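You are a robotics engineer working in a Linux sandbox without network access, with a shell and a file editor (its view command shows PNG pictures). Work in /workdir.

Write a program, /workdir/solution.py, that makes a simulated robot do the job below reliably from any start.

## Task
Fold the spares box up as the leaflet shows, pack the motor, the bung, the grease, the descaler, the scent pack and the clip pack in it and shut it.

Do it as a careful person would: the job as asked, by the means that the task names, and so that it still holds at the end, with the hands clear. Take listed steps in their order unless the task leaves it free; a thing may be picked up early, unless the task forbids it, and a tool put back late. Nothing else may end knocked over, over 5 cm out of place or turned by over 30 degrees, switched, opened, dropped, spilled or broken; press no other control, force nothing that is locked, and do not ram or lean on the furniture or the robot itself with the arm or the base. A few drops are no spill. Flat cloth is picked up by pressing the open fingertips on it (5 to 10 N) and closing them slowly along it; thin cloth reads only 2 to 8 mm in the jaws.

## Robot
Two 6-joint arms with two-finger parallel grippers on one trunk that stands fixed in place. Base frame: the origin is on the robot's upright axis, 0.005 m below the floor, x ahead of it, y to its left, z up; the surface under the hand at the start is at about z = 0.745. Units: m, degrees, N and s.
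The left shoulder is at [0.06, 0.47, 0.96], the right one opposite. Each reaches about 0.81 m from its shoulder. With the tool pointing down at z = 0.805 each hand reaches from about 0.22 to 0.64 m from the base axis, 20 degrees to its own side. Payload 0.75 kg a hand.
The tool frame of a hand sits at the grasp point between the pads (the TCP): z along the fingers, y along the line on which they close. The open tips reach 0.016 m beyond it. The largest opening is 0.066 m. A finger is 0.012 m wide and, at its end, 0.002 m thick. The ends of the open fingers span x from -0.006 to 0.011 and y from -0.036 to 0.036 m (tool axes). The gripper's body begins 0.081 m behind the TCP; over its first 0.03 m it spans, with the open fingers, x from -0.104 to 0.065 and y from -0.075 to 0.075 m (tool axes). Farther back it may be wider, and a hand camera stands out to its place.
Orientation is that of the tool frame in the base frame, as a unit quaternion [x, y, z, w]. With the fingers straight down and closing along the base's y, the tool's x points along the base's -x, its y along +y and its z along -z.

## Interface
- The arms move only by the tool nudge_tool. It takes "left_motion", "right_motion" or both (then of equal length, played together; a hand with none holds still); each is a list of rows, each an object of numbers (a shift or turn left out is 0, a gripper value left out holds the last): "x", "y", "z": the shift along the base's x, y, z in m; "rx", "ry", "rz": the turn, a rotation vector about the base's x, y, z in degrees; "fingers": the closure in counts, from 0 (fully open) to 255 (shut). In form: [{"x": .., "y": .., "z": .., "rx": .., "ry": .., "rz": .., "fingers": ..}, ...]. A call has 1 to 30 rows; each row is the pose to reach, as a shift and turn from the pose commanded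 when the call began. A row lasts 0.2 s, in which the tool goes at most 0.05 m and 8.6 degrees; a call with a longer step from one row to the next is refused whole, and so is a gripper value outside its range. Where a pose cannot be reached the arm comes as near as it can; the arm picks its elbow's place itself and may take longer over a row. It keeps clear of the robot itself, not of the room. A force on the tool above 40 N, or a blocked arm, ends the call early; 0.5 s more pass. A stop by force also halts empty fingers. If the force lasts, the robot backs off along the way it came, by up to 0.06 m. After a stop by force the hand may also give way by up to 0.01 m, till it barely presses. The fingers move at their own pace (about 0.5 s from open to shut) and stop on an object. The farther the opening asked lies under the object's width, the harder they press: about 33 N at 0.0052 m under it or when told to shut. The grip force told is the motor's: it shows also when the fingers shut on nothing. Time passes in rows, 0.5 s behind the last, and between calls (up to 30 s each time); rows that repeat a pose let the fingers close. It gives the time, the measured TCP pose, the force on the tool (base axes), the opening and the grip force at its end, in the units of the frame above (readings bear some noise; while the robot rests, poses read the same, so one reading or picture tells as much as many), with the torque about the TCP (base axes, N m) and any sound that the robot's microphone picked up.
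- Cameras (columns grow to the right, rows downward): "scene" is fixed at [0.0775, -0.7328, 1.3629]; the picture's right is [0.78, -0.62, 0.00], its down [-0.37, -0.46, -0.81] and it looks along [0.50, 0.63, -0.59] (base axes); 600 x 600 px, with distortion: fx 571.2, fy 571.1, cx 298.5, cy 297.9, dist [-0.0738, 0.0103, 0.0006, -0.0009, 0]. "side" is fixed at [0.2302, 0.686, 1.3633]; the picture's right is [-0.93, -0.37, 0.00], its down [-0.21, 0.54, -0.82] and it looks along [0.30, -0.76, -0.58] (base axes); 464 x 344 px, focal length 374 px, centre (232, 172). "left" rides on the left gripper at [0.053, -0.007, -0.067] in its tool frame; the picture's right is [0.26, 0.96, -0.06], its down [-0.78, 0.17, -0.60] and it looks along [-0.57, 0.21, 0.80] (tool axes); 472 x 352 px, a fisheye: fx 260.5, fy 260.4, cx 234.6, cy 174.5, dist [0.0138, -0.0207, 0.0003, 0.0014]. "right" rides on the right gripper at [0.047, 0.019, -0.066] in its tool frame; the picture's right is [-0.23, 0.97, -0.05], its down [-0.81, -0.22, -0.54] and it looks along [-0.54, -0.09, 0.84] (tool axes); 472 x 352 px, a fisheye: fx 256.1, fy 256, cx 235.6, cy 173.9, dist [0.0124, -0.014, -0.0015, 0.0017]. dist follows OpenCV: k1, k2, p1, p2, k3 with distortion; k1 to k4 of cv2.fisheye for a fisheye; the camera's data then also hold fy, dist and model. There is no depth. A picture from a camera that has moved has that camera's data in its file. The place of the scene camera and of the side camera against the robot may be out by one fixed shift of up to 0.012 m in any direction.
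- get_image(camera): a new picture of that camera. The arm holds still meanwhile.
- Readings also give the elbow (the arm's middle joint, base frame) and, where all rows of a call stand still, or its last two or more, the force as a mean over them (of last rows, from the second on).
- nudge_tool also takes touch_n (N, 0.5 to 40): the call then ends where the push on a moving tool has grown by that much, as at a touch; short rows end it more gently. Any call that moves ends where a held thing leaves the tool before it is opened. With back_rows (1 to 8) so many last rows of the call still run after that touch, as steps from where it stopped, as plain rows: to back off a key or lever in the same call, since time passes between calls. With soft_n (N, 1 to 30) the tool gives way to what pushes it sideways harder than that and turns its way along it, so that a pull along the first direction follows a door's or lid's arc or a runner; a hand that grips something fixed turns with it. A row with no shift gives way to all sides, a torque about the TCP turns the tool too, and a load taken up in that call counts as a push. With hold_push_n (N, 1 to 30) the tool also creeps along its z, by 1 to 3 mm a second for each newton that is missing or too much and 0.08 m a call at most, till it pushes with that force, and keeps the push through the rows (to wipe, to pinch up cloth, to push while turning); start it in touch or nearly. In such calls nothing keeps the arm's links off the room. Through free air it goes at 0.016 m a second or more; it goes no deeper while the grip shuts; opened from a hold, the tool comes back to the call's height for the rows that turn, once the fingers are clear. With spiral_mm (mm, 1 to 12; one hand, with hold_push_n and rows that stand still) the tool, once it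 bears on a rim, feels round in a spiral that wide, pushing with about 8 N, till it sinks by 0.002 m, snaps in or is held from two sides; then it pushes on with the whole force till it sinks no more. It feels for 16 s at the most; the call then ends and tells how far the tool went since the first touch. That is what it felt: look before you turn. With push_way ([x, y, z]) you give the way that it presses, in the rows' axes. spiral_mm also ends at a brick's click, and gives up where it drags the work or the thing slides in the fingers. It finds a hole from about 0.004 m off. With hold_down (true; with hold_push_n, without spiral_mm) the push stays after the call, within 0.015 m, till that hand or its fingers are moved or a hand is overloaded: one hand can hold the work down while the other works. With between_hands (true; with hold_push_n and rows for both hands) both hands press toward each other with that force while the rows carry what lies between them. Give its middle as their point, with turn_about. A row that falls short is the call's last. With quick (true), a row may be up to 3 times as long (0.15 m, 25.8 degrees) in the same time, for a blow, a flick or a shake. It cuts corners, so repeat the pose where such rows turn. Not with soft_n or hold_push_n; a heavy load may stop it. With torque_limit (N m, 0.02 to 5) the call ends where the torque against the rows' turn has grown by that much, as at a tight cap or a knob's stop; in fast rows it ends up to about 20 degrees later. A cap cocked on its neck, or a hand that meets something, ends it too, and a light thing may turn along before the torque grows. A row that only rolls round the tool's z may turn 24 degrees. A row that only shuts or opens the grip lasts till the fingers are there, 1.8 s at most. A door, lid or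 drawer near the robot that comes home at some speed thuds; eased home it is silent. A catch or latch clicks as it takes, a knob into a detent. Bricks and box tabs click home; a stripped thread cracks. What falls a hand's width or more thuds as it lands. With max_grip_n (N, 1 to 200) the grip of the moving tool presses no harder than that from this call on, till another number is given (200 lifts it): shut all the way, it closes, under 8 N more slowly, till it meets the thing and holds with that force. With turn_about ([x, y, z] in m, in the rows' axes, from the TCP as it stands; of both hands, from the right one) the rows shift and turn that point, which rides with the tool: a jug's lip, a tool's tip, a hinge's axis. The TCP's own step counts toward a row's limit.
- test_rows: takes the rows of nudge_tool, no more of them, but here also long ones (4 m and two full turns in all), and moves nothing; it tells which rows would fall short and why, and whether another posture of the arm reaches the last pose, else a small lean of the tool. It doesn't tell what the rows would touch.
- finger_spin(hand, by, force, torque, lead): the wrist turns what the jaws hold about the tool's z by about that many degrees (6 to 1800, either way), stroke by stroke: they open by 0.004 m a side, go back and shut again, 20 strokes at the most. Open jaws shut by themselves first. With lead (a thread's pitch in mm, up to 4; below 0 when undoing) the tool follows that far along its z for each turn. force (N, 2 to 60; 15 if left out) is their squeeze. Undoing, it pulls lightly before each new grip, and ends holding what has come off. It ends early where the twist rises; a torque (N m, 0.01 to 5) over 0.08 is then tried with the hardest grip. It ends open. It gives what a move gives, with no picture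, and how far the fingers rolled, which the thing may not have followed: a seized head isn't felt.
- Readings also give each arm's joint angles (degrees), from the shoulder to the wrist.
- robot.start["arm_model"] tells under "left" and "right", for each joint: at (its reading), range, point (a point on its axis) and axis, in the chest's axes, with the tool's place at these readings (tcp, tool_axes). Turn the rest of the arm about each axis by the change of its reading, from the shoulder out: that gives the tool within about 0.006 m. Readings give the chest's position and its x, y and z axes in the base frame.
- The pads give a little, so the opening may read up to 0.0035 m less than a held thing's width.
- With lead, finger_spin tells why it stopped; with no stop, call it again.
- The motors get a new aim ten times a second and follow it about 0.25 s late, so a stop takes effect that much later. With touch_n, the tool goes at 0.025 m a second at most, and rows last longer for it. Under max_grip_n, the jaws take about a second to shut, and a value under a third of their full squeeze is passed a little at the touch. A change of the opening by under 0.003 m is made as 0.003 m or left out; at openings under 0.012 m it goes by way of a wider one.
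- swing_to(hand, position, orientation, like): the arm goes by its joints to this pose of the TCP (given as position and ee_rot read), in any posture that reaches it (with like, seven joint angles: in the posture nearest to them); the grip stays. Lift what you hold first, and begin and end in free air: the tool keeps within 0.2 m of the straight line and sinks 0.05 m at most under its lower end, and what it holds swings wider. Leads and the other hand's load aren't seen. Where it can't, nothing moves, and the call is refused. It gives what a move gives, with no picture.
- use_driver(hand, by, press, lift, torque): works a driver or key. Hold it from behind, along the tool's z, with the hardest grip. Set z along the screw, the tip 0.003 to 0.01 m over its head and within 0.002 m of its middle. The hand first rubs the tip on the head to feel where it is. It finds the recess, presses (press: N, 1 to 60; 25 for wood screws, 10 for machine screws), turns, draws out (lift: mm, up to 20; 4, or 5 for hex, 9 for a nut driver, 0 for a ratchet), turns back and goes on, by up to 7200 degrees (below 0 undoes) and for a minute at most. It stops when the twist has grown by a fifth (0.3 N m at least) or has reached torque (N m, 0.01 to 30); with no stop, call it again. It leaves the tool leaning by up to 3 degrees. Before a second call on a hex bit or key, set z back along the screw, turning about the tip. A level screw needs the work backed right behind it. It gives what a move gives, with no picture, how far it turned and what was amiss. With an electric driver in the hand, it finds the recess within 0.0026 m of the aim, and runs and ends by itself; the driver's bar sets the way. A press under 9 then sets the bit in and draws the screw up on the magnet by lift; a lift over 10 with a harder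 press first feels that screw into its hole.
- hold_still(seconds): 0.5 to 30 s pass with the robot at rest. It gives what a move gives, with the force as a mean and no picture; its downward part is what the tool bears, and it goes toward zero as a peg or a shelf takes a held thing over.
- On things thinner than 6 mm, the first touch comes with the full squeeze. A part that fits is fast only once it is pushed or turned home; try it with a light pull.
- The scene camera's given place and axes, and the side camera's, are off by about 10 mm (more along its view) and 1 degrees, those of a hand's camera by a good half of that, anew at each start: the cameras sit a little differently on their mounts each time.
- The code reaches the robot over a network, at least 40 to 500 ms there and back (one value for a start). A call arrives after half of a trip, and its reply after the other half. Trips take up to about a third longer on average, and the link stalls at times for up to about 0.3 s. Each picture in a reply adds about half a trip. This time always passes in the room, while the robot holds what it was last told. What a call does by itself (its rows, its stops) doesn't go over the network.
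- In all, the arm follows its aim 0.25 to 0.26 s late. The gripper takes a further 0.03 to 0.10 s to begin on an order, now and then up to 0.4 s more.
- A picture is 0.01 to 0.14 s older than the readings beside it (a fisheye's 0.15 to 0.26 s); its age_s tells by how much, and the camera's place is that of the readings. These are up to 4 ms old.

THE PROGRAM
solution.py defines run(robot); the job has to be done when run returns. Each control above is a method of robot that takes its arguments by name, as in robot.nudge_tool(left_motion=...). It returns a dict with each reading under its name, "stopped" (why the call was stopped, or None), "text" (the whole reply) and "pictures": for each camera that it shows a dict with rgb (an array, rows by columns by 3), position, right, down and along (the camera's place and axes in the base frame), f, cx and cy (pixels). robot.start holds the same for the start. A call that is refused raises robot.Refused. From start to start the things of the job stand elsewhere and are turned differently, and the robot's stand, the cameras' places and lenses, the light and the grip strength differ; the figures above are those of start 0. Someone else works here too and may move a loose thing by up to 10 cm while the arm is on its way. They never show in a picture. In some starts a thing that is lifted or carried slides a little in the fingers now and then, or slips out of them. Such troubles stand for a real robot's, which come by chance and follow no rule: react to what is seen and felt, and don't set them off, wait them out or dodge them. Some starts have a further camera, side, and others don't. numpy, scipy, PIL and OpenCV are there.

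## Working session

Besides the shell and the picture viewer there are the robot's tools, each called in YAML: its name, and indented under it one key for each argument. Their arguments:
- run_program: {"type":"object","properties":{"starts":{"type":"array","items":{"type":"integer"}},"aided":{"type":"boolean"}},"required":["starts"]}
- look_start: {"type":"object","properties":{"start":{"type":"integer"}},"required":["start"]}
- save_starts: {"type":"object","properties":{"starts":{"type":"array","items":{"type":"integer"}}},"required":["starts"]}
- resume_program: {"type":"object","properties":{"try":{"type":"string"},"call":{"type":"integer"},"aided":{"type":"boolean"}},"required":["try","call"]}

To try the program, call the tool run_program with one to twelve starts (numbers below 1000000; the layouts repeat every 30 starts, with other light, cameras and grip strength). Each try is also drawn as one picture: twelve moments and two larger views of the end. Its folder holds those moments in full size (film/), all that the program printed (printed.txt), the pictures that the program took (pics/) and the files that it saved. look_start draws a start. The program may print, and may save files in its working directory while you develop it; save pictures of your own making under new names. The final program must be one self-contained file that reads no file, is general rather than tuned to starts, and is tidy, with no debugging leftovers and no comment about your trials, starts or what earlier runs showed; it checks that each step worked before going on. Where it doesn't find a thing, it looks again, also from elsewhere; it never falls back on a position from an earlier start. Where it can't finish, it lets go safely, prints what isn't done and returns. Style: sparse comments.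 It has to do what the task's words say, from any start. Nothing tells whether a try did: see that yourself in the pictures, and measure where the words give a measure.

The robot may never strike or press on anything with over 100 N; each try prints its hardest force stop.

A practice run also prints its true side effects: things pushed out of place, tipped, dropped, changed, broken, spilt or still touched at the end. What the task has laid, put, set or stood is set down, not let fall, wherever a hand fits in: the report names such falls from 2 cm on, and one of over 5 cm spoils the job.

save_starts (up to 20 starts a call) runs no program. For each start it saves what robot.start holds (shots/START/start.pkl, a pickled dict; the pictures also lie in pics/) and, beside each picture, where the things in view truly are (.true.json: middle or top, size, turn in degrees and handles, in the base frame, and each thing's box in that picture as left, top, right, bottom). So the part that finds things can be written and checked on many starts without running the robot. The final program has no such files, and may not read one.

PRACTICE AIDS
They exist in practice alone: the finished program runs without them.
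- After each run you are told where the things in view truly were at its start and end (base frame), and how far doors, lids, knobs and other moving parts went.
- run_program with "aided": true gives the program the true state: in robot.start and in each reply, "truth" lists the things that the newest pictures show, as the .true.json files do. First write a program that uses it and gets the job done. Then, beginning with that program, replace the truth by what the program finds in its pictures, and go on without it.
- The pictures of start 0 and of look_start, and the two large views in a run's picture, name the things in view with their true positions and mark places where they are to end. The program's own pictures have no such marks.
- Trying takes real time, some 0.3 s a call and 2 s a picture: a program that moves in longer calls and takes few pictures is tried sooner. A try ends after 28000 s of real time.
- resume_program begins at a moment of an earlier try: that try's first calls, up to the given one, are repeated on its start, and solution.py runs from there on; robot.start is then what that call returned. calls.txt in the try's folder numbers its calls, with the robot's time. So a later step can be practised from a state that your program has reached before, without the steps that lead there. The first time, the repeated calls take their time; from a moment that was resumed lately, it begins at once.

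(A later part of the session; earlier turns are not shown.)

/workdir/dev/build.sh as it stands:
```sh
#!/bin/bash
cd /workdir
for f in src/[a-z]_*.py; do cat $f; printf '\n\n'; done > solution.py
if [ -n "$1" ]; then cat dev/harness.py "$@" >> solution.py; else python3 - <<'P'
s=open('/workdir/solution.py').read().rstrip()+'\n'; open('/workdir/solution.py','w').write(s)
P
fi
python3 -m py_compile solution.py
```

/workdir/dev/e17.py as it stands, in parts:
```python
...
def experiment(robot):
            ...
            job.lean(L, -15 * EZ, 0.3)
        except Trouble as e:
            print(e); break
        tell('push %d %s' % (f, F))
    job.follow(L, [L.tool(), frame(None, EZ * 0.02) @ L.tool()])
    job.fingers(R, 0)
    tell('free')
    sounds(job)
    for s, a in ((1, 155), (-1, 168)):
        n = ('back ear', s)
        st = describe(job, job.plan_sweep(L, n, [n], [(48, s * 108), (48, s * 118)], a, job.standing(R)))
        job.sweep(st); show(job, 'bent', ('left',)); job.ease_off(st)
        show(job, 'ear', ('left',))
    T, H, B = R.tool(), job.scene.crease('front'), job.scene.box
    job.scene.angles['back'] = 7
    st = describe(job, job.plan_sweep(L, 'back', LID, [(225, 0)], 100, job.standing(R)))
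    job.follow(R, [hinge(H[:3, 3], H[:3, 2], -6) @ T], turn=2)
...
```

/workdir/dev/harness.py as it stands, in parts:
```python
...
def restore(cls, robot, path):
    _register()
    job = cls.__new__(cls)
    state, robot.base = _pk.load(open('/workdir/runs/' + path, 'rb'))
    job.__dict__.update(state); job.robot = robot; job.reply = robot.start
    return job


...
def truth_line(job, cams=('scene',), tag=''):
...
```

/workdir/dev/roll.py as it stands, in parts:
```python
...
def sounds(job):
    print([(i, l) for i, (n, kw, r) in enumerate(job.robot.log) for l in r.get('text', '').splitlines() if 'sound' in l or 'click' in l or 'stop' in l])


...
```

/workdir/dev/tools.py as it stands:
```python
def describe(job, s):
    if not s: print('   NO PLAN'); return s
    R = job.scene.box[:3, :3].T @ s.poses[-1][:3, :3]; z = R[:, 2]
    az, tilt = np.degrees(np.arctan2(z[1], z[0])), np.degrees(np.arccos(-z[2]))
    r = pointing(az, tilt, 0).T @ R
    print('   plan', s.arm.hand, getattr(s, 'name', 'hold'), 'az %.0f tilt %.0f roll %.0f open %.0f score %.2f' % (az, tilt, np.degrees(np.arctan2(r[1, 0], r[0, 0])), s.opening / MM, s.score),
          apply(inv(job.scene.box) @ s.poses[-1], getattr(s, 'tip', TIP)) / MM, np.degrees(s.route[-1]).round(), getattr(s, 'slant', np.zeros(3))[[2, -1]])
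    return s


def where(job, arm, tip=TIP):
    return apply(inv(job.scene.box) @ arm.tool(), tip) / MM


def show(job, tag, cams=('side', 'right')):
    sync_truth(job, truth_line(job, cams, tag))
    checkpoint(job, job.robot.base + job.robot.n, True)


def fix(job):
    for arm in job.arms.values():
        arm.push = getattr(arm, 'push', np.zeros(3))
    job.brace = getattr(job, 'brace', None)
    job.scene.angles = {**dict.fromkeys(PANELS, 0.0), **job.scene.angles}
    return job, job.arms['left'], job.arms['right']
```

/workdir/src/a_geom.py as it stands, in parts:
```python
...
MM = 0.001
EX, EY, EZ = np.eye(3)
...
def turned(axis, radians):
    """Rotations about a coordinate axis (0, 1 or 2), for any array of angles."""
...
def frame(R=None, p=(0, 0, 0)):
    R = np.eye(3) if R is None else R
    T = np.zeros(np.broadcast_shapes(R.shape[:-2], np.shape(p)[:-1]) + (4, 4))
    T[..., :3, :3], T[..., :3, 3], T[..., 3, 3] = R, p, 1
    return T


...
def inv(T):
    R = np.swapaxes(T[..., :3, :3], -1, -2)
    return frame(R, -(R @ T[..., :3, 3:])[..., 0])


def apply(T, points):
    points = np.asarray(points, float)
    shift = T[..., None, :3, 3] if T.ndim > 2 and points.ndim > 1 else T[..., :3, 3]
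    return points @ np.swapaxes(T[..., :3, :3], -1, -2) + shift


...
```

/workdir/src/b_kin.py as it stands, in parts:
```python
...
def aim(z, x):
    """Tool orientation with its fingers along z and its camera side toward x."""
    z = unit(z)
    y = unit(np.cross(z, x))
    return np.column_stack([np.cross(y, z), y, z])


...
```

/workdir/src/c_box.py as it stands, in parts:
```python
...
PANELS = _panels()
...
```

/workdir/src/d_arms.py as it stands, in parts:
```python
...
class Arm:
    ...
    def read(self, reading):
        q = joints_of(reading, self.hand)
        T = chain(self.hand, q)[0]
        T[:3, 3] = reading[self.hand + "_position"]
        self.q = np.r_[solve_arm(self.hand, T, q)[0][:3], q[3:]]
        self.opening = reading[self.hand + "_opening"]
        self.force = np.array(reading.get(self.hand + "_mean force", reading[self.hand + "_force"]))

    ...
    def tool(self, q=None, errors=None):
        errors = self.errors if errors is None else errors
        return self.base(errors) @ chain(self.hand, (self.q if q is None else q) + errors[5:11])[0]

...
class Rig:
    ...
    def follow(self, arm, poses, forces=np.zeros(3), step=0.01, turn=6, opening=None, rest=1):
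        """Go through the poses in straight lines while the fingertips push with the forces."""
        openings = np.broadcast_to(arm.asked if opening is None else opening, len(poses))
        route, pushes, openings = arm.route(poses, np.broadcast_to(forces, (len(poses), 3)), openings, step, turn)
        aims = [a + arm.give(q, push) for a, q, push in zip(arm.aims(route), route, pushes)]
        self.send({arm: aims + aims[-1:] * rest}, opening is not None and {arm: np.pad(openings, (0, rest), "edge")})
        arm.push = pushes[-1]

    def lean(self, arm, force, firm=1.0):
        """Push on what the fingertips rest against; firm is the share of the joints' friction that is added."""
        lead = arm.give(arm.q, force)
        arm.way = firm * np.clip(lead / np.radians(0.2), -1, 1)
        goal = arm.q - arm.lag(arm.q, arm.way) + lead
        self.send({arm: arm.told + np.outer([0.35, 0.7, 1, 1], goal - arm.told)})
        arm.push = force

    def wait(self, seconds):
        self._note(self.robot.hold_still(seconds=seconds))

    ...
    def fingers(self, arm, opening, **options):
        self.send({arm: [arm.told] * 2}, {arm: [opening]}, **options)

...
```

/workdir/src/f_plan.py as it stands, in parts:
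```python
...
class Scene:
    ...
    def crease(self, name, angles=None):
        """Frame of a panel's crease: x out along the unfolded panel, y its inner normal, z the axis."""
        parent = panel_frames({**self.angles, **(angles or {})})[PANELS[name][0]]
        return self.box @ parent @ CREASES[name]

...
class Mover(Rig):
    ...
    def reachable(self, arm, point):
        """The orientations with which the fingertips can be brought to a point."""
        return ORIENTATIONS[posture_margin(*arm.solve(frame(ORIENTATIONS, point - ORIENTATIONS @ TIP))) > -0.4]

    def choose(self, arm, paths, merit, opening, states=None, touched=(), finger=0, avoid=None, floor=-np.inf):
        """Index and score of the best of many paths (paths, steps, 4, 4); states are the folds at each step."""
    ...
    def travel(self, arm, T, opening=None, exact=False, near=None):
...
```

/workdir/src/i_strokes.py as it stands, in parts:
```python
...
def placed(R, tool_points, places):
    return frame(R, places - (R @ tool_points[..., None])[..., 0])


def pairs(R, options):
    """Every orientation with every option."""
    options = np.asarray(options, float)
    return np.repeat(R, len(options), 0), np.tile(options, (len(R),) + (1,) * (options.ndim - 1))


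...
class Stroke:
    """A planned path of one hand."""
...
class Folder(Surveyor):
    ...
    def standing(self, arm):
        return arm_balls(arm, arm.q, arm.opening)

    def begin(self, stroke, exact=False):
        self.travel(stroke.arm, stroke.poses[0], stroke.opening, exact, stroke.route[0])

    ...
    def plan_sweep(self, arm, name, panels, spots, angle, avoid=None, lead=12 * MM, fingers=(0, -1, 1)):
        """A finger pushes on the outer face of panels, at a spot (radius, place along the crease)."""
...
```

resume_program:
  try: "028_start21"
  call: 201
  aided: true

```text
start 21: the program ran to its end; ended at 617 s after 19 calls; force stops 0; side effects: spares left side is still touched; picture: runs/037_start21/film.png
truly, at the start (base frame, m): spares box middle [0.398, 0.012, 0.747], turned -2.0 degrees; motor middle [0.555, 0.48, 0.76], turned 17.0 degrees; spares box inside top [0.398, 0.013, 0.748], turned -2.0 degrees; bung middle [0.4, 0.423, 0.756], turned 64.0 degrees; grease middle [0.532, -0.232, 0.756], turned 166.0 degrees; descaler middle [0.581, 0.314, 0.757], turned 69.0 degrees; scent pack middle [0.711, -0.208, 0.758], turned 161.0 degrees; clip pack middle [0.424, -0.312, 0.754], turned -153.0 degrees; spares box wall top middle [0.392, -0.124, 0.747], turned to -0.0 degrees (shut 90.0, open 0.0); spares box front wall middle [0.393, -0.096, 0.747], turned to -0.0 degrees (shut 90.0, open 0.0); spares box left front ear middle [0.277, -0.091, 0.747], turned to -0.0 degrees (shut 90.0, open 0.0); spares box inner wall middle [0.391, -0.153, 0.747], turned to -0.0 degrees (shut 90.0, open 0.0); spares box left side middle [0.28, 0.016, 0.747], turned to -0.0 degrees (shut 90.0, open 0.0); spares box left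 back ear middle [0.285, 0.123, 0.747], turned to 0.0 degrees (shut 90.0, open 0.0); spares box left lid wing middle [0.299, 0.228, 0.747], turned to 0.0 degrees (shut 90.0, open 0.0); spares box right front ear middle [0.51, -0.1, 0.747], turned to -0.0 degrees (shut 90.0, open 0.0)
truly, at the end (base frame, m): spares box middle [0.406, 0.011, 0.75], turned -1.0 degrees; motor middle [0.555, 0.48, 0.76], turned 17.0 degrees; spares box inside top [0.406, 0.013, 0.751], turned -1.0 degrees; bung middle [0.4, 0.423, 0.756], turned 64.0 degrees; grease middle [0.542, -0.232, 0.756], turned 173.0 degrees; descaler middle [0.581, 0.314, 0.757], turned 69.0 degrees; scent pack middle [0.711, -0.208, 0.758], turned 161.0 degrees; clip pack middle [0.424, -0.312, 0.754], turned -153.0 degrees; spares box left side middle [0.314, 0.014, 0.776], turned to 88.2 degrees (shut 90.0, open 0.0); spares box inner wall middle [0.405, -0.076, 0.807], turned to 67.4 degrees (shut 90.0, open 0.0); spares box wall top middle [0.405, -0.1, 0.796], turned to 41.3 degrees (shut 90.0, open 0.0); spares box left back ear middle [0.343, 0.098, 0.774], turned to 77.3 degrees (shut 90.0, open 0.0); spares box front wall middle [0.405, -0.086, 0.772], turned to 51.8 degrees (shut 90.0, open 0.0); spares box right front ear middle [0.472, -0.072, 0.781], turned to 80.3 degrees (shut 90.0, open 0.0); spares box left front ear middle [0.342, -0.067, 0.778], turned to 85.9 degrees (shut 90.0, open 0.0); spares box back wall middle [0.408, 0.119, 0.747], turned to 0.7 degrees (shut 90.0, open 0.0)
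truly, parts that move: spares box wall top turns from 90 (shut) to 0 (open) degrees: -0 at the start, -0 to 72.4 on the way, 41.3 at the end; spares box front wall turns from 90 (shut) to 0 (open) degrees: -0 at the start, -0 to 90.5 on the way, 51.8 at the end; spares box left front ear turns from 90 (shut) to 0 (open) degrees: -0 at the start, -0 to 85.9 on the way, 85.9 at the end; spares box inner wall turns from 90 (shut) to 0 (open) degrees: -0 at the start, -0 to 116.7 on the way, 67.4 at the end; spares box left side turns from 90 (shut) to 0 (open) degrees: -0 at the start, -0 to 91.7 on the way, 88.2 at the end; spares box left back ear turns from 90 (shut) to 0 (open) degrees: 0 at the start, 0 to 77.3 on the way, 77.3 at the end; spares box left lid wing turns from 90 (shut) to 0 (open) degrees: 0 at the start, 0 to 0 on the way, 0 at the end; spares box right front ear turns from 90 (shut) to 0 (open) degrees: -0 at the start, -0 to 80.3 on the way, 80.3 at the end
raised[  5.7 -77.2  30.9] 20.9 4N[ 7.2  9.6 -5.5] #204 box (([0.6,1.6,2.4]),0,1) Fwall=88 Iwall=87 LBear=77 Lside=92 RBear=76 Rside=88 Wtop=70
shut[  6.9 -77.5  29.9] 8.3 20N[10.3 10.4 -0.3] #206 box (([-0.4,6.6,1.4]),1,1) Bwall=1 Fwall=90 Iwall=111 LBear=77 Lside=92 RBear=76 Rside=88 Wtop=69
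upright[  6.1 -77.3  31.8] 8.3 20N[7.1 8.5 0.1] #208 box (([-0.4,6.6,2.4]),1,1) Bwall=1 Fwall=90 Iwall=112 LBear=77 Lside=92 RBear=76 Rside=88 Wtop=68
lean 7[  5.4 -79.6  28.7] 9.4 22N[-5.5 -8.4  2.7] #210 box (([-1.4,4.6,0.4]),0,0) Fwall=90 Iwall=110 LBear=77 Lside=90 RBear=76 Rside=88 Wtop=70
lean 14[  8.8 -78.2  29.5] 11.2 25N[-5.9 -9.4  3. ] #212 box (([0.6,6.6,1.4]),1,1) Bwall=1 Fwall=90 Iwall=108 LBear=77 Lside=90 RBear=76 Rside=88 Wtop=72
lean 21[  8.6 -79.7  29.3] 14.4 25N[ -6.9 -10.8   4.1] #214 box (([-0.4,5.6,1.4]),2,1) Bwall=1 Fwall=90 Iwall=108 LBear=77 Lside=90 RBear=76 Rside=88 Wtop=72
lean 28[  5.5 -81.9  38.7] 15.1 25N[ -6.2 -10.4   7.2] #216 box (([-1.4,3.6,5.4]),0,4) Bwall=4 Fwall=90 Iwall=116 LBear=77 Lside=90 RBear=76 Rside=88 Wtop=63
free #220 box (([-0.4,8.6,-0.6]),2,1) Bwall=1 Fwall=52 Iwall=67 LBear=77 LFear=86 Lside=88 RFear=80 Wtop=41
[(1, 'stopped in row 6 (right hand): the held thing left the tool; the commanded pose is now the measured one')]
real time 47
```

```bash
cd /workdir && cat >> dev/roll.py <<'E'


def astride(job, x, rim, inner, depth, lean):
    """Pose and opening with the inner fingertip on the inner wall and the outer finger on the wall's top corner."""
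    way = lambda a: turned(2, np.radians(a))
    tip = way(90) @ [51, 0, 0] + way(90 + rim) @ [6.6, 0, 0] + way(90 + rim + inner) @ [depth, -1.6, 0] + [0, 0, -x]
    z, c = way(-90 + lean)[:, 0], way(180 + lean)[:, 0]
    w = (tip - way(90) @ [51, -1.6, 0]) @ c
    return job.scene.crease('front') @ frame(aim(z, EZ), (tip - c * w / 2 - z * 16) * MM), w * MM
E
cat > dev/e16.py <<'E'
def experiment(robot):
    job, L, R = fix(restore(Folder, robot, '031_start21/ck_204.pkl'))
    tell = lambda t: show(job, t + str(where(job, R)) + ' %.1f %.0fN' % (R.opening / MM, job.reply.get('right_gripper_force', 0)) + str(R.force), ('right',))
    keys = [((92, 56, 36, 14), 1), ((92, 68, 36, 14), 2), ((84, 82, 36, 9), 3), ((75, 97, 36, 4), 4), ((72, 108, 36, 0), 5), ((80, 100, 36, 5), 4), ((90, 90, 36, 12), 4)]
    steps = [(k, *astride(job, 10, *k), s) for k, s in keys]
    for k, T, w, s in steps:
        job.follow(R, [T], -3 * EZ, opening=w - s * MM, turn=2, step=0.002, rest=3)
        tell(str(k) + ' %.0f' % (w / MM))
    job.follow(R, [steps[4][1]], opening=0.03, rest=3)
    job.follow(R, [frame(None, EZ * 0.06) @ steps[4][1]])
    show(job, 'free')
    sounds(job)
E
dev/build.sh dev/tools.py dev/roll.py dev/e16.py;  python3 dev/dry.py 031_start21 204 | tail -20
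```

```text
(92, 56, 36, 14) 35[  7.  -71.4  26.3] 34.0 0N[1.6 1.7 6.8] #205 box None 
(92, 68, 36, 14) 29[  7.  -75.3  22.1] 27.5 0N[1.6 1.7 6.8] #206 box None 
(84, 82, 36, 9) 23[  7.  -76.3  20. ] 20.5 0N[1.6 1.7 6.8] #207 box None 
(75, 97, 36, 4) 17[  7.  -77.   18.9] 12.9 0N[1.6 1.7 6.8] #208 box None 
(72, 108, 36, 0) 9[  7.  -78.5  18.1] 4.5 0N[1.6 1.7 6.8] #209 box None 
(80, 100, 36, 5) 13[  6.9 -79.8  17.6] 8.7 0N[1.6 1.7 6.8] #210 box None 
(90, 90, 36, 12) 17[  6.9 -81.6  17.7] 13.1 0N[1.6 1.7 6.8] #211 box None 
free #213 box None 
[]
real time 0
```

resume_program:
  try: "031_start21"
  call: 204
  aided: true

```text
start 21: the program ran to its end; ended at 623 s after 19 calls; force stops 0; side effects: spares left side is still touched; picture: runs/038_start21/film.png
truly, at the start (base frame, m): spares box middle [0.398, 0.012, 0.747], turned -2.0 degrees; motor middle [0.555, 0.48, 0.76], turned 17.0 degrees; spares box inside top [0.398, 0.013, 0.748], turned -2.0 degrees; bung middle [0.4, 0.423, 0.756], turned 64.0 degrees; grease middle [0.532, -0.232, 0.756], turned 166.0 degrees; descaler middle [0.581, 0.314, 0.757], turned 69.0 degrees; scent pack middle [0.711, -0.208, 0.758], turned 161.0 degrees; clip pack middle [0.424, -0.312, 0.754], turned -153.0 degrees; spares box wall top middle [0.392, -0.124, 0.747], turned to -0.0 degrees (shut 90.0, open 0.0); spares box front wall middle [0.393, -0.096, 0.747], turned to -0.0 degrees (shut 90.0, open 0.0); spares box left front ear middle [0.277, -0.091, 0.747], turned to -0.0 degrees (shut 90.0, open 0.0); spares box inner wall middle [0.391, -0.153, 0.747], turned to -0.0 degrees (shut 90.0, open 0.0); spares box left side middle [0.28, 0.016, 0.747], turned to -0.0 degrees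 (shut 90.0, open 0.0); spares box left back ear middle [0.285, 0.123, 0.747], turned to 0.0 degrees (shut 90.0, open 0.0); spares box left lid wing middle [0.299, 0.228, 0.747], turned to 0.0 degrees (shut 90.0, open 0.0); spares box right front ear middle [0.51, -0.1, 0.747], turned to -0.0 degrees (shut 90.0, open 0.0)
truly, at the end (base frame, m): spares box middle [0.404, 0.014, 0.747], turned -1.0 degrees; motor middle [0.555, 0.48, 0.76], turned 17.0 degrees; spares box inside top [0.404, 0.015, 0.748], turned -1.0 degrees; bung middle [0.4, 0.423, 0.756], turned 64.0 degrees; grease middle [0.542, -0.232, 0.756], turned 173.0 degrees; descaler middle [0.581, 0.314, 0.757], turned 69.0 degrees; scent pack middle [0.711, -0.208, 0.758], turned 161.0 degrees; clip pack middle [0.424, -0.312, 0.754], turned -153.0 degrees; spares box left side middle [0.312, 0.015, 0.772], turned to 88.6 degrees (shut 90.0, open 0.0); spares box wall top middle [0.403, -0.065, 0.799], turned to 77.0 degrees (shut 90.0, open 0.0); spares box inner wall middle [0.403, -0.061, 0.774], turned to 102.0 degrees (shut 90.0, open 0.0); spares box front wall middle [0.403, -0.068, 0.772], turned to 89.6 degrees (shut 90.0, open 0.0); spares box left back ear middle [0.34, 0.099, 0.773], turned to 77.3 degrees (shut 90.0, open 0.0); spares box right front ear middle [0.466, -0.065, 0.773], turned to 89.6 degrees (shut 90.0, open 0.0); spares box left front ear middle [0.34, -0.064, 0.773], turned to 89.6 degrees (shut 90.0, open 0.0); spares box right side middle [0.496, 0.013, 0.772], turned to 88.6 degrees (shut 90.0, open 0.0)
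truly, parts that move: spares box wall top turns from 90 (shut) to 0 (open) degrees: -0 at the start, -0 to 92.7 on the way, 77 at the end; spares box front wall turns from 90 (shut) to 0 (open) degrees: -0 at the start, -0 to 90.5 on the way, 89.6 at the end; spares box left front ear turns from 90 (shut) to 0 (open) degrees: -0 at the start, -0 to 89.6 on the way, 89.6 at the end; spares box inner wall turns from 90 (shut) to 0 (open) degrees: -0 at the start, -0 to 109.2 on the way, 102 at the end; spares box left side turns from 90 (shut) to 0 (open) degrees: -0 at the start, -0 to 91.7 on the way, 88.6 at the end; spares box left back ear turns from 90 (shut) to 0 (open) degrees: 0 at the start, 0 to 77.3 on the way, 77.3 at the end; spares box left lid wing turns from 90 (shut) to 0 (open) degrees: 0 at the start, 0 to 0 on the way, 0 at the end; spares box right front ear turns from 90 (shut) to 0 (open) degrees: -0 at the start, -0 to 89.6 on the way, 89.6 at the end
(92, 56, 36, 14) 35[  6.1 -72.3  24.4] 32.8 2N[ -8.3 -11.3   2.7] #206 box (([-1.4,5.6,1.4]),1,0) Fwall=89 Iwall=59 LBear=77 Lside=89 RBear=76 Rside=89 Wtop=92
(92, 68, 36, 14) 29[  8.2 -73.6  24.9] 27.7 2N[6.9 9.7 0.2] #209 box (([0.6,5.6,1.4]),1,0) Fwall=89 Iwall=67 LBear=77 Lside=89 RBear=76 Rside=89 Wtop=91
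(84, 82, 36, 9) 23[  7.3 -73.2  25.6] 21.2 4N[6.5 9.  2.1] #211 box (([-0.4,5.6,1.4]),1,0) Fwall=90 Iwall=71 LBear=77 Lside=89 RBear=76 Rside=89 Wtop=90
(75, 97, 36, 4) 17[  7.5 -75.6  26.3] 14.0 8N[5.  6.3 4.2] #213 box (([-0.4,6.6,1.4]),2,0) Fwall=90 Iwall=98 LBear=77 Lside=89 RBear=76 Rside=88 Wtop=72
(72, 108, 36, 0) 9[  6.6 -78.2  26. ] 8.6 19N[2.3 2.2 4.2] #215 box (([-0.4,5.6,1.4]),1,0) Fwall=90 Iwall=109 LBear=77 Lside=88 RBear=76 Rside=88 Wtop=71
(80, 100, 36, 5) 13[  6.3 -79.4  21.9] 9.4 13N[-5.8 -8.1  7.4] #217 box (([-0.4,5.6,1.4]),1,0) Fwall=90 Iwall=103 LBear=77 Lside=89 RBear=76 Rside=89 Wtop=77
(90, 90, 36, 12) 17[  4.1 -80.4  18.1] 11.9 25N[ -7.3 -10.1   3.7] #219 box (([-0.4,5.6,1.4]),0,0) Fwall=90 Iwall=103 LBear=77 Lside=89 RBear=76 Rside=89 Wtop=77
free #223 box (([-0.4,5.6,1.4]),1,0) Fwall=90 Iwall=102 LBear=77 LFear=90 Lside=89 RBear=76 Rside=89 Wtop=77
[(3, 'stopped in row 3 (right hand): the held thing left the tool; the commanded pose is now the measured one')]
real time 51
```

```bash
cd /workdir && cat >> dev/roll.py <<'E'


def plan_flank(job, arm, xs, avoid=None):
    B = job.scene.box
    spots = np.array([(x, -74, 53.6) for x in xs]) * MM
    R = job.reachable(arm, apply(B, spots.mean(0)))
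    R, spots = pairs(R[(R[:, 2, 2] > -0.6) & (R[:, 2, 2] < -0.4) & (abs(R[:, 2, 0]) < 0.1) & (R[:, :, 2] @ B[:3, 1] > 0.6)], spots)
    point = (np.array([3, 0, -2]) - 9 * np.sign(R[:, 2, 1:2]) * EY) * MM
    down = placed(R, point, apply(B, spots))
    paths = np.stack([frame(None, EZ * 0.015) @ down, down], 1)
    i, score = job.choose(arm, paths, R[:, :, 2] @ B[:3, 1], 0, None, tuple(PANELS), 0, avoid)
    return i is not None and Stroke(arm, paths[i], 0, score, states=[{}], tip=point[i])
E
cat > dev/e16.py <<'E'
def experiment(robot):
    job, L, R = fix(restore(Folder, robot, '038_start21/ck_223.pkl'))
    st = describe(job, plan_flank(job, R, (0, 20), job.standing(L)))
    tell = lambda t: show(job, t + str(where(job, R, st.tip)) + str(R.force), ('right',))
    job.follow(L, [L.tool()], -8 * EZ)
    job.begin(st, exact=True)
    job.follow(R, st.poses[1:], step=0.005)
    way = -EZ + 0.15 * job.scene.box[:3, 1]
    for f in (6, 10, 14, 18, 22, 25):
        job.lean(R, f * way, 0.3); F = R.force
        if f > 15: job.lean(R, 12 * way, 0.3)
        tell('push %d %s' % (f, F))
    job.follow(R, [R.tool(), st.poses[0]])
    show(job, 'free')
    sounds(job)
E
dev/build.sh dev/tools.py dev/roll.py dev/e16.py;  python3 dev/dry.py 038_start21 223 | tail -20
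```

```text
   plan right hold az 69 tilt 60 roll -90 open 0 score 0.76 [ -0.  -74.   53.6] [ 43.  36. 114. -39. -37. -68.] [0. 0.]
  !! posture right -0.53 [ 42.9  33.  113.9 -40.5 -35.4 -66.2]
push 6 [ 0.7  0.2 -4.1][ -0.1 -74.1  53.4][ 0.7  0.2 -4.1] #224 box None 
push 10 [ 0.7  0.2 -4.1][ -0.2 -74.2  53.3][ 0.7  0.2 -4.1] #225 box None 
push 14 [ 0.7  0.2 -4.1][ -0.3 -74.3  53.3][ 0.7  0.2 -4.1] #226 box None 
push 18 [ 0.7  0.2 -4.1][ -0.4 -74.4  53.1][ 0.7  0.2 -4.1] #227 box None 
push 22 [ 0.7  0.2 -4.1][ -0.5 -74.5  52.9][ 0.7  0.2 -4.1] #228 box None 
push 25 [ 0.7  0.2 -4.1][ -0.7 -74.6  52.8][ 0.7  0.2 -4.1] #229 box None 
free #231 box None 
[]
real time 0
```

resume_program:
  try: "038_start21"
  call: 223
  aided: true

```text
start 21: the program ran to its end; ended at 666 s after 25 calls; force stops 0; side effects: spares left side is still touched; picture: runs/039_start21/film.png
truly, at the start (base frame, m): spares box middle [0.398, 0.012, 0.747], turned -2.0 degrees; motor middle [0.555, 0.48, 0.76], turned 17.0 degrees; spares box inside top [0.398, 0.013, 0.748], turned -2.0 degrees; bung middle [0.4, 0.423, 0.756], turned 64.0 degrees; grease middle [0.532, -0.232, 0.756], turned 166.0 degrees; descaler middle [0.581, 0.314, 0.757], turned 69.0 degrees; scent pack middle [0.711, -0.208, 0.758], turned 161.0 degrees; clip pack middle [0.424, -0.312, 0.754], turned -153.0 degrees; spares box wall top middle [0.392, -0.124, 0.747], turned to -0.0 degrees (shut 90.0, open 0.0); spares box front wall middle [0.393, -0.096, 0.747], turned to -0.0 degrees (shut 90.0, open 0.0); spares box left front ear middle [0.277, -0.091, 0.747], turned to -0.0 degrees (shut 90.0, open 0.0); spares box inner wall middle [0.391, -0.153, 0.747], turned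 to -0.0 degrees (shut 90.0, open 0.0); spares box left side middle [0.28, 0.016, 0.747], turned to -0.0 degrees (shut 90.0, open 0.0); spares box left back ear middle [0.285, 0.123, 0.747], turned to 0.0 degrees (shut 90.0, open 0.0); spares box left lid wing middle [0.299, 0.228, 0.747], turned to 0.0 degrees (shut 90.0, open 0.0); spares box right front ear middle [0.51, -0.1, 0.747], turned to -0.0 degrees (shut 90.0, open 0.0)
truly, at the end (base frame, m): spares box middle [0.403, 0.013, 0.747], turned -1.0 degrees; motor middle [0.555, 0.48, 0.76], turned 17.0 degrees; spares box inside top [0.403, 0.015, 0.748], turned -1.0 degrees; bung middle [0.4, 0.423, 0.756], turned 64.0 degrees; grease middle [0.542, -0.232, 0.756], turned 173.0 degrees; descaler middle [0.581, 0.314, 0.757], turned 69.0 degrees; scent pack middle [0.711, -0.208, 0.758], turned 161.0 degrees; clip pack middle [0.424, -0.312, 0.754], turned -153.0 degrees; spares box left side middle [0.311, 0.015, 0.772], turned to 89.2 degrees (shut 90.0, open 0.0); spares box wall top middle [0.401, -0.065, 0.798], turned to 90.3 degrees (shut 90.0, open 0.0); spares box inner wall middle [0.401, -0.062, 0.773], turned to 88.9 degrees (shut 90.0, open 0.0); spares box front wall middle [0.401, -0.069, 0.772], turned to 89.4 degrees (shut 90.0, open 0.0); spares box left back ear middle [0.341, 0.099, 0.773], turned to 77.2 degrees (shut 90.0, open 0.0); spares box left front ear middle [0.339, -0.064, 0.773], turned to 89.6 degrees (shut 90.0, open 0.0); spares box right front ear middle [0.464, -0.067, 0.773], turned to 89.6 degrees (shut 90.0, open 0.0); spares box right side middle [0.495, 0.011, 0.772], turned to 89.2 degrees (shut 90.0, open 0.0)
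truly, parts that move: spares box wall top turns from 90 (shut) to 0 (open) degrees: -0 at the start, -0 to 92.7 on the way, 90.3 at the end; spares box front wall turns from 90 (shut) to 0 (open) degrees: -0 at the start, -0 to 90.5 on the way, 89.4 at the end; spares box left front ear turns from 90 (shut) to 0 (open) degrees: -0 at the start, -0 to 91.8 on the way, 89.6 at the end; spares box inner wall turns from 90 (shut) to 0 (open) degrees: -0 at the start, -0 to 109.2 on the way, 88.9 at the end; spares box left side turns from 90 (shut) to 0 (open) degrees: -0 at the start, -0 to 89.6 on the way, 89.2 at the end; spares box left back ear turns from 90 (shut) to 0 (open) degrees: 0 at the start, 0 to 77.3 on the way, 77.2 at the end; spares box left lid wing turns from 90 (shut) to 0 (open) degrees: 0 at the start, 0 to 0 on the way, 0 at the end; spares box right front ear turns from 90 (shut) to 0 (open) degrees: -0 at the start, -0 to 89.6 on the way, 89.6 at the end
   plan right hold az 69 tilt 60 roll -90 open 0 score 0.76 [ -0.  -74.   53.6] [ 43.  36. 114. -39. -37. -68.] [0. 0.]
push 6 [3.9 1.  4.8][ -0.3 -73.5  54.7][3.9 1.  4.8] #232 box (([-0.4,5.6,1.4]),1,0) Fwall=90 Iwall=99 LBear=77 LFear=90 Lside=89 Rside=89 Wtop=80
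push 10 [2.9 1.3 9.1][ -0.8 -73.8  53.9][2.9 1.3 9.1] #234 box (([-0.4,5.6,1.4]),1,0) Fwall=90 Iwall=99 LBear=77 LFear=90 Lside=89 Rside=89 Wtop=80
push 14 [ 3.5  0.5 13.9][ -0.5 -73.8  54. ][ 3.5  0.5 13.9] #236 box (([-0.4,5.6,1.4]),1,0) Fwall=90 Iwall=98 LBear=77 LFear=90 Lside=89 Rside=89 Wtop=80
push 18 [ 4.3  3.  17.2][ -1.  -73.3  53.6][ 2.5 -0.2 13.8] #239 box (([-0.4,5.6,1.4]),1,0) Fwall=90 Iwall=97 LBear=77 LFear=90 Lside=89 Rside=89 Wtop=82
push 22 [ 3.8  2.1 20.6][ -1.6 -72.7  52.6][ 1.2  0.  13. ] #242 box (([-1.4,5.6,1.4]),1,0) Fwall=90 Iwall=93 LBear=77 LFear=90 Lside=89 Rside=89 Wtop=86
push 25 [ 5.2  2.8 21.2][ -1.  -73.7  52.3][4.5 3.  9.9] #245 box (([-0.4,4.6,1.4]),1,0) Fwall=89 Iwall=89 LBear=77 LFear=90 Lside=89 Rside=89 Wtop=90
free #248 box (([-0.4,5.6,1.4]),1,0) Fwall=89 Iwall=89 LBear=77 LFear=90 Lside=89 Rside=89 Wtop=90
[(8, 'heard: click, click')]
real time 65
```

```bash
cd /workdir && python3 - <<'E'
s=open('dev/e17.py').read()
a=s.index("    job, L, R ="); b=s.index("    for s, a in")
s=s[:a]+'''    job, L, R = fix(restore(Folder, robot, '039_start21/ck_248.pkl'))
    T = astride(job, 0, 90, 90, 34, 0)[0]
    job.travel(R, frame(None, EZ * 0.05) @ T, 0.035, exact=True)
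    job.follow(R, [T]); job.fingers(R, 0); job.follow(R, [T], -4 * EZ)
    job.follow(L, [L.tool()]); job.fingers(L, 0.03)
    job.follow(L, [L.tool() @ frame(None, -0.05 * EZ)])
'''+s[b:]
open('dev/e17.py','w').write(s)
E
dev/build.sh dev/tools.py dev/roll.py dev/e17.py; python3 dev/dry.py 039_start21 248 | grep -v None
```

```text
  !! posture right -0.59 [49.8 41.7 68.3  2.4 66.6 50.7]
   plan left ('back ear', 1) az -74 tilt 30 roll 15 open 0 score -0.08 [64.8 37.7 26.8] [-41.  45.  79. -27.  36.  76.] [0.  0.3]
sweep ('back ear', 1) 155 [ 0.6 -0.3 -0. ]
   plan left ('back ear', -1) az -112 tilt 30 roll -15 open 0 score -0.11 [-74.4  32.7  26.6] [-47.  38.  94. -38.  45.  84.] [0.1 0.3]
sweep ('back ear', -1) 168 [-0.7 -0.1 -0. ]
   plan left back az -122 tilt 60 roll -105 open 66 score -0.28 [  0.   46.6 222.3] [-32.  39.  61. -57.  88.  -2.] [0.4 0. ]
real time 1
```

resume_program:
  try: "039_start21"
  call: 248
  aided: true

```text
start 21: the program ran to its end; ended at 764 s after 46 calls; force stops 0; side effects: spares front is still touched; spares inner is still touched; picture: runs/040_start21/film.png
truly, at the start (base frame, m): spares box middle [0.398, 0.012, 0.747], turned -2.0 degrees; motor middle [0.555, 0.48, 0.76], turned 17.0 degrees; spares box inside top [0.398, 0.013, 0.748], turned -2.0 degrees; bung middle [0.4, 0.423, 0.756], turned 64.0 degrees; grease middle [0.532, -0.232, 0.756], turned 166.0 degrees; descaler middle [0.581, 0.314, 0.757], turned 69.0 degrees; scent pack middle [0.711, -0.208, 0.758], turned 161.0 degrees; clip pack middle [0.424, -0.312, 0.754], turned -153.0 degrees; spares box wall top middle [0.392, -0.124, 0.747], turned to -0.0 degrees (shut 90.0, open 0.0); spares box front wall middle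 [0.393, -0.096, 0.747], turned to -0.0 degrees (shut 90.0, open 0.0); spares box left front ear middle [0.277, -0.091, 0.747], turned to -0.0 degrees (shut 90.0, open 0.0); spares box inner wall middle [0.391, -0.153, 0.747], turned to -0.0 degrees (shut 90.0, open 0.0); spares box left side middle [0.28, 0.016, 0.747], turned to -0.0 degrees (shut 90.0, open 0.0); spares box left back ear middle [0.285, 0.123, 0.747], turned to 0.0 degrees (shut 90.0, open 0.0); spares box left lid wing middle [0.299, 0.228, 0.747], turned to 0.0 degrees (shut 90.0, open 0.0); spares box right front ear middle [0.51, -0.1, 0.747], turned to -0.0 degrees (shut 90.0, open 0.0)
truly, at the end (base frame, m): spares box middle [0.403, 0.013, 0.747], turned -1.0 degrees; motor middle [0.555, 0.48, 0.76], turned 17.0 degrees; spares box inside top [0.403, 0.015, 0.748], turned -1.0 degrees; bung middle [0.4, 0.423, 0.756], turned 64.0 degrees; grease middle [0.542, -0.232, 0.756], turned 173.0 degrees; descaler middle [0.581, 0.314, 0.757], turned 69.0 degrees; scent pack middle [0.711, -0.208, 0.758], turned 161.0 degrees; clip pack middle [0.424, -0.312, 0.754], turned -153.0 degrees; spares box inner wall middle [0.402, -0.062, 0.773], turned to 90.9 degrees (shut 90.0, open 0.0); spares box front wall middle [0.401, -0.068, 0.772], turned to 89.5 degrees (shut 90.0, open 0.0); spares box wall top middle [0.402, -0.065, 0.798], turned to 89.6 degrees (shut 90.0, open 0.0); spares box lid flap middle [0.41, 0.275, 0.882], turned to 1.4 degrees (shut 90.0, open 0.0); spares box left front ear middle [0.339, -0.064, 0.773], turned to 89.6 degrees (shut 90.0, open 0.0); spares box lid middle [0.408, 0.197, 0.823], turned to -0.0 degrees (shut 90.0, open 0.0); spares box left side middle [0.312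, 0.016, 0.772], turned to 89.2 degrees (shut 90.0, open 0.0); spares box right side middle [0.495, 0.011, 0.772], turned to 89.3 degrees (shut 90.0, open 0.0)
truly, parts that move: spares box wall top turns from 90 (shut) to 0 (open) degrees: -0 at the start, -0 to 90.3 on the way, 89.6 at the end; spares box front wall turns from 90 (shut) to 0 (open) degrees: -0 at the start, -0 to 90.4 on the way, 89.5 at the end; spares box left front ear turns from 90 (shut) to 0 (open) degrees: -0 at the start, -0 to 90.4 on the way, 89.6 at the end; spares box inner wall turns from 90 (shut) to 0 (open) degrees: -0 at the start, -0 to 102 on the way, 90.9 at the end; spares box left side turns from 90 (shut) to 0 (open) degrees: -0 at the start, -0 to 89.3 on the way, 89.2 at the end; spares box left back ear turns from 90 (shut) to 0 (open) degrees: 0 at the start, 0 to 166.9 on the way, 91.5 at the end; spares box left lid wing turns from 90 (shut) to 0 (open) degrees: 0 at the start, 0 to 0 on the way, 0 at the end; spares box right front ear turns from 90 (shut) to 0 (open) degrees: -0 at the start, -0 to 90.4 on the way, 89.6 at the end
   plan left ('back ear', 1) az -74 tilt 30 roll 15 open 0 score -0.08 [64.8 37.7 26.8] [-41.  45.  79. -27.  36.  76.] [0.  0.3]
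sweep ('back ear', 1) 157 [ 0.6 -0.3 -0. ]
bent #263 box (([-0.4,5.6,1.4]),1,0) Fwall=90 Iwall=90 LFear=90 RBear=155 RFear=90 Rside=89 Wtop=90
ear #265 box (([-0.4,5.6,1.4]),1,0) Fwall=90 Iwall=90 LBear=77 LFear=90 RBear=86 RFear=90 Wtop=90
   plan left ('back ear', -1) az -112 tilt 30 roll -15 open 0 score -0.11 [-74.4  32.7  26.6] [-47.  38.  94. -38.  45.  84.] [0.1 0.3]
sweep ('back ear', -1) 168 [-0.7 -0.1 -0. ]
bent #268 box (([-0.4,5.6,1.4]),1,0) Fwall=90 Iwall=90 LBear=167 Lside=89 RFear=90 Rside=89 Wtop=90
ear #270 box (([-0.4,5.6,1.4]),1,0) Fwall=90 Iwall=90 LBear=92 Lside=89 RBear=86 RFear=90 Wtop=90
   plan left back az -122 tilt 60 roll -105 open 66 score -0.28 [  0.   46.6 222.3] [-32.  39.  61. -57.  88.  -2.] [0.4 0. ]
under #276 box (([0.6,5.6,1.4]),0,0) Fwall=90 Iwall=90 Lside=89 lid=3 RFear=90 Rside=89 Wtop=90
up 26 #279 box (([-1.4,5.6,2.4]),2,1) Fwall=90 Iwall=90 Lside=89 lid=12 Lflap=1 RFear=90 Rside=89 Wtop=90
up 44 #282 box (([-0.4,5.6,2.4]),1,2) Fwall=90 Iwall=90 Lside=89 lid=13 Lflap=1 RFear=90 Rside=89 Wtop=90
up 63 #285 box (([-0.4,5.6,1.4]),1,2) Fwall=90 Iwall=90 Lside=89 lid=13 Lflap=1 RFear=90 Rside=89 Wtop=90
up 81 #288 box (([-0.4,5.6,1.4]),1,1) Fwall=90 Iwall=90 Lside=89 lid=12 Lflap=1 RFear=90 Rside=89 Wtop=90
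up 100 #291 box (([-0.4,5.6,1.4]),1,1) Bwall=90 Fwall=90 Iwall=90 Lside=89 lid=11 Lflap=1 RFear=90 Rside=89 Wtop=90
rest #294 box (([-0.4,5.6,-0.6]),1,0) Fwall=90 Iwall=91 LFear=90 Lside=89 Lflap=1 RFear=90 Rside=89 Wtop=90
real time 127
```

```bash
cd /workdir && cat > dev/e18.py <<'E'
LID = ['back', 'lid', 'flap', ('wing', 1), ('wing', -1)]
def experiment(robot):
    job, L, R = fix(restore(Folder, robot, '040_start21/ck_294.pkl'))
    job.scene.angles.update(back=7, lid=0)
    st = describe(job, job.plan_sweep(L, 'back', LID, [(225, 0)], 100, job.standing(R)))
    def tell(t):
        seen = truth_line(job, ('side',), t)
        c = apply(inv(job.scene.crease('back')), np.array(seen['lid flap']['centre']) - np.array([-0.4, 5.6, 1.4]) * MM)
        print('   angle', np.degrees(np.arctan2(c[1], c[0])))
    tell('start')
    for t in ([8], [22], [30, 30], [30] * 4):
        job.follow(L, st.poses[4:], st.normals[4:] * 0.6, step=0.02)
        for s in t: job.wait(s)
        job.follow(L, st.poses[-2:2:-1], step=0.02)
        tell('rest %s' % t)
    job.wait(30); tell('later')
E
dev/build.sh dev/tools.py dev/roll.py dev/e18.py
```

```text
(no output)
```

resume_program:
  try: "040_start21"
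  call: 294
  aided: true

```text
start 21: the program ran to its end; ended at 1054 s after 23 calls; force stops 0; side effects: spares front is still touched; spares inner is still touched; picture: runs/041_start21/film.png
truly, at the start (base frame, m): spares box middle [0.398, 0.012, 0.747], turned -2.0 degrees; motor middle [0.555, 0.48, 0.76], turned 17.0 degrees; spares box inside top [0.398, 0.013, 0.748], turned -2.0 degrees; bung middle [0.4, 0.423, 0.756], turned 64.0 degrees; grease middle [0.532, -0.232, 0.756], turned 166.0 degrees; descaler middle [0.581, 0.314, 0.757], turned 69.0 degrees; scent pack middle [0.711, -0.208, 0.758], turned 161.0 degrees; clip pack middle [0.424, -0.312, 0.754], turned -153.0 degrees; spares box wall top middle [0.392, -0.124, 0.747], turned to -0.0 degrees (shut 90.0, open 0.0); spares box front wall middle [0.393, -0.096, 0.747], turned to -0.0 degrees (shut 90.0, open 0.0); spares box left front ear middle [0.277, -0.091, 0.747], turned to -0.0 degrees (shut 90.0, open 0.0); spares box inner wall middle [0.391, -0.153, 0.747], turned to -0.0 degrees (shut 90.0, open 0.0); spares box left side middle [0.28, 0.016, 0.747], turned to -0.0 degrees (shut 90.0, open 0.0); spares box left back ear middle [0.285, 0.123, 0.747], turned to 0.0 degrees (shut 90.0, open 0.0); spares box left lid wing middle [0.299, 0.228, 0.747], turned to 0.0 degrees (shut 90.0, open 0.0); spares box right front ear middle [0.51, -0.1, 0.747], turned to -0.0 degrees (shut 90.0, open 0.0)
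truly, at the end (base frame, m): spares box middle [0.404, 0.014, 0.747], turned -2.0 degrees; motor middle [0.555, 0.48, 0.76], turned 17.0 degrees; spares box inside top [0.404, 0.015, 0.748], turned -2.0 degrees; bung middle [0.4, 0.423, 0.756], turned 64.0 degrees; grease middle [0.542, -0.232, 0.756], turned 173.0 degrees; descaler middle [0.581, 0.314, 0.757], turned 69.0 degrees; scent pack middle [0.711, -0.208, 0.758], turned 161.0 degrees; clip pack middle [0.424, -0.312, 0.754], turned -153.0 degrees; spares box inner wall middle [0.402, -0.061, 0.773], turned to 91.1 degrees (shut 90.0, open 0.0); spares box front wall middle [0.401, -0.068, 0.772], turned to 89.5 degrees (shut 90.0, open 0.0); spares box wall top middle [0.402, -0.065, 0.798], turned to 89.5 degrees (shut 90.0, open 0.0); spares box lid flap middle [0.41, 0.268, 0.891], turned to 1.3 degrees (shut 90.0, open 0.0); spares box left front ear middle [0.339, -0.063, 0.773], turned to 89.6 degrees (shut 90.0, open 0.0); spares box lid middle [0.408, 0.193, 0.829], turned to -0.2 degrees (shut 90.0, open 0.0); spares box left side middle [0.312, 0.016, 0.772], turned to 89.2 degrees (shut 90.0, open 0.0); spares box right side middle [0.495, 0.011, 0.772], turned to 89.2 degrees (shut 90.0, open 0.0)
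truly, parts that move: spares box wall top turns from 90 (shut) to 0 (open) degrees: -0 at the start, -0 to 90.3 on the way, 89.5 at the end; spares box front wall turns from 90 (shut) to 0 (open) degrees: -0 at the start, -0 to 90.4 on the way, 89.5 at the end; spares box left front ear turns from 90 (shut) to 0 (open) degrees: -0 at the start, -0 to 90 on the way, 89.6 at the end; spares box inner wall turns from 90 (shut) to 0 (open) degrees: -0 at the start, -0 to 91.1 on the way, 91.1 at the end; spares box left side turns from 90 (shut) to 0 (open) degrees: -0 at the start, -0 to 89.3 on the way, 89.2 at the end; spares box left back ear turns from 90 (shut) to 0 (open) degrees: 0 at the start, 0 to 166.9 on the way, 91.5 at the end; spares box left lid wing turns from 90 (shut) to 0 (open) degrees: 0 at the start, 0 to 0 on the way, 0 at the end; spares box right front ear turns from 90 (shut) to 0 (open) degrees: -0 at the start, -0 to 90 on the way, 89.6 at the end
   plan left back az -122 tilt 60 roll -105 open 66 score -0.28 [  0.   46.6 222.3] [-32.  39.  61. -57.  88.  -2.] [0.4 0. ]
start #295 box (([-0.4,5.6,1.4]),1,0) Fwall=90 Iwall=91 LFear=90 Lside=89 Lflap=1 RFear=90 Wtop=90
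   angle 36.79480405573785
rest [8] #299 box (([-0.4,5.6,1.4]),1,0) Fwall=90 Iwall=91 LFear=90 Lside=89 Lflap=1 RFear=90 Wtop=90
   angle 40.0504037472702
rest [22] #303 box (([0.6,5.6,1.4]),1,0) Fwall=90 Iwall=91 LFear=90 Lside=89 Lflap=1 RFear=90 Wtop=90
   angle 39.692437473584285
rest [30, 30] #308 box (([0.6,6.6,1.4]),1,0) Fwall=90 Iwall=91 LFear=90 Lside=89 Lflap=1 RFear=90 Wtop=90
   angle 40.0504037472702
rest [30, 30, 30, 30] #315 box (([0.6,6.6,1.4]),0,0) Fwall=90 Iwall=91 LFear=90 Lside=89 Lflap=1 RFear=90 Wtop=90
   angle 39.692437473584285
later #317 box (([0.6,6.6,1.4]),0,0) Fwall=90 Iwall=91 LFear=90 Lside=89 Lflap=1 RFear=90 Wtop=90
   angle 39.692437473584285
real time 326
```

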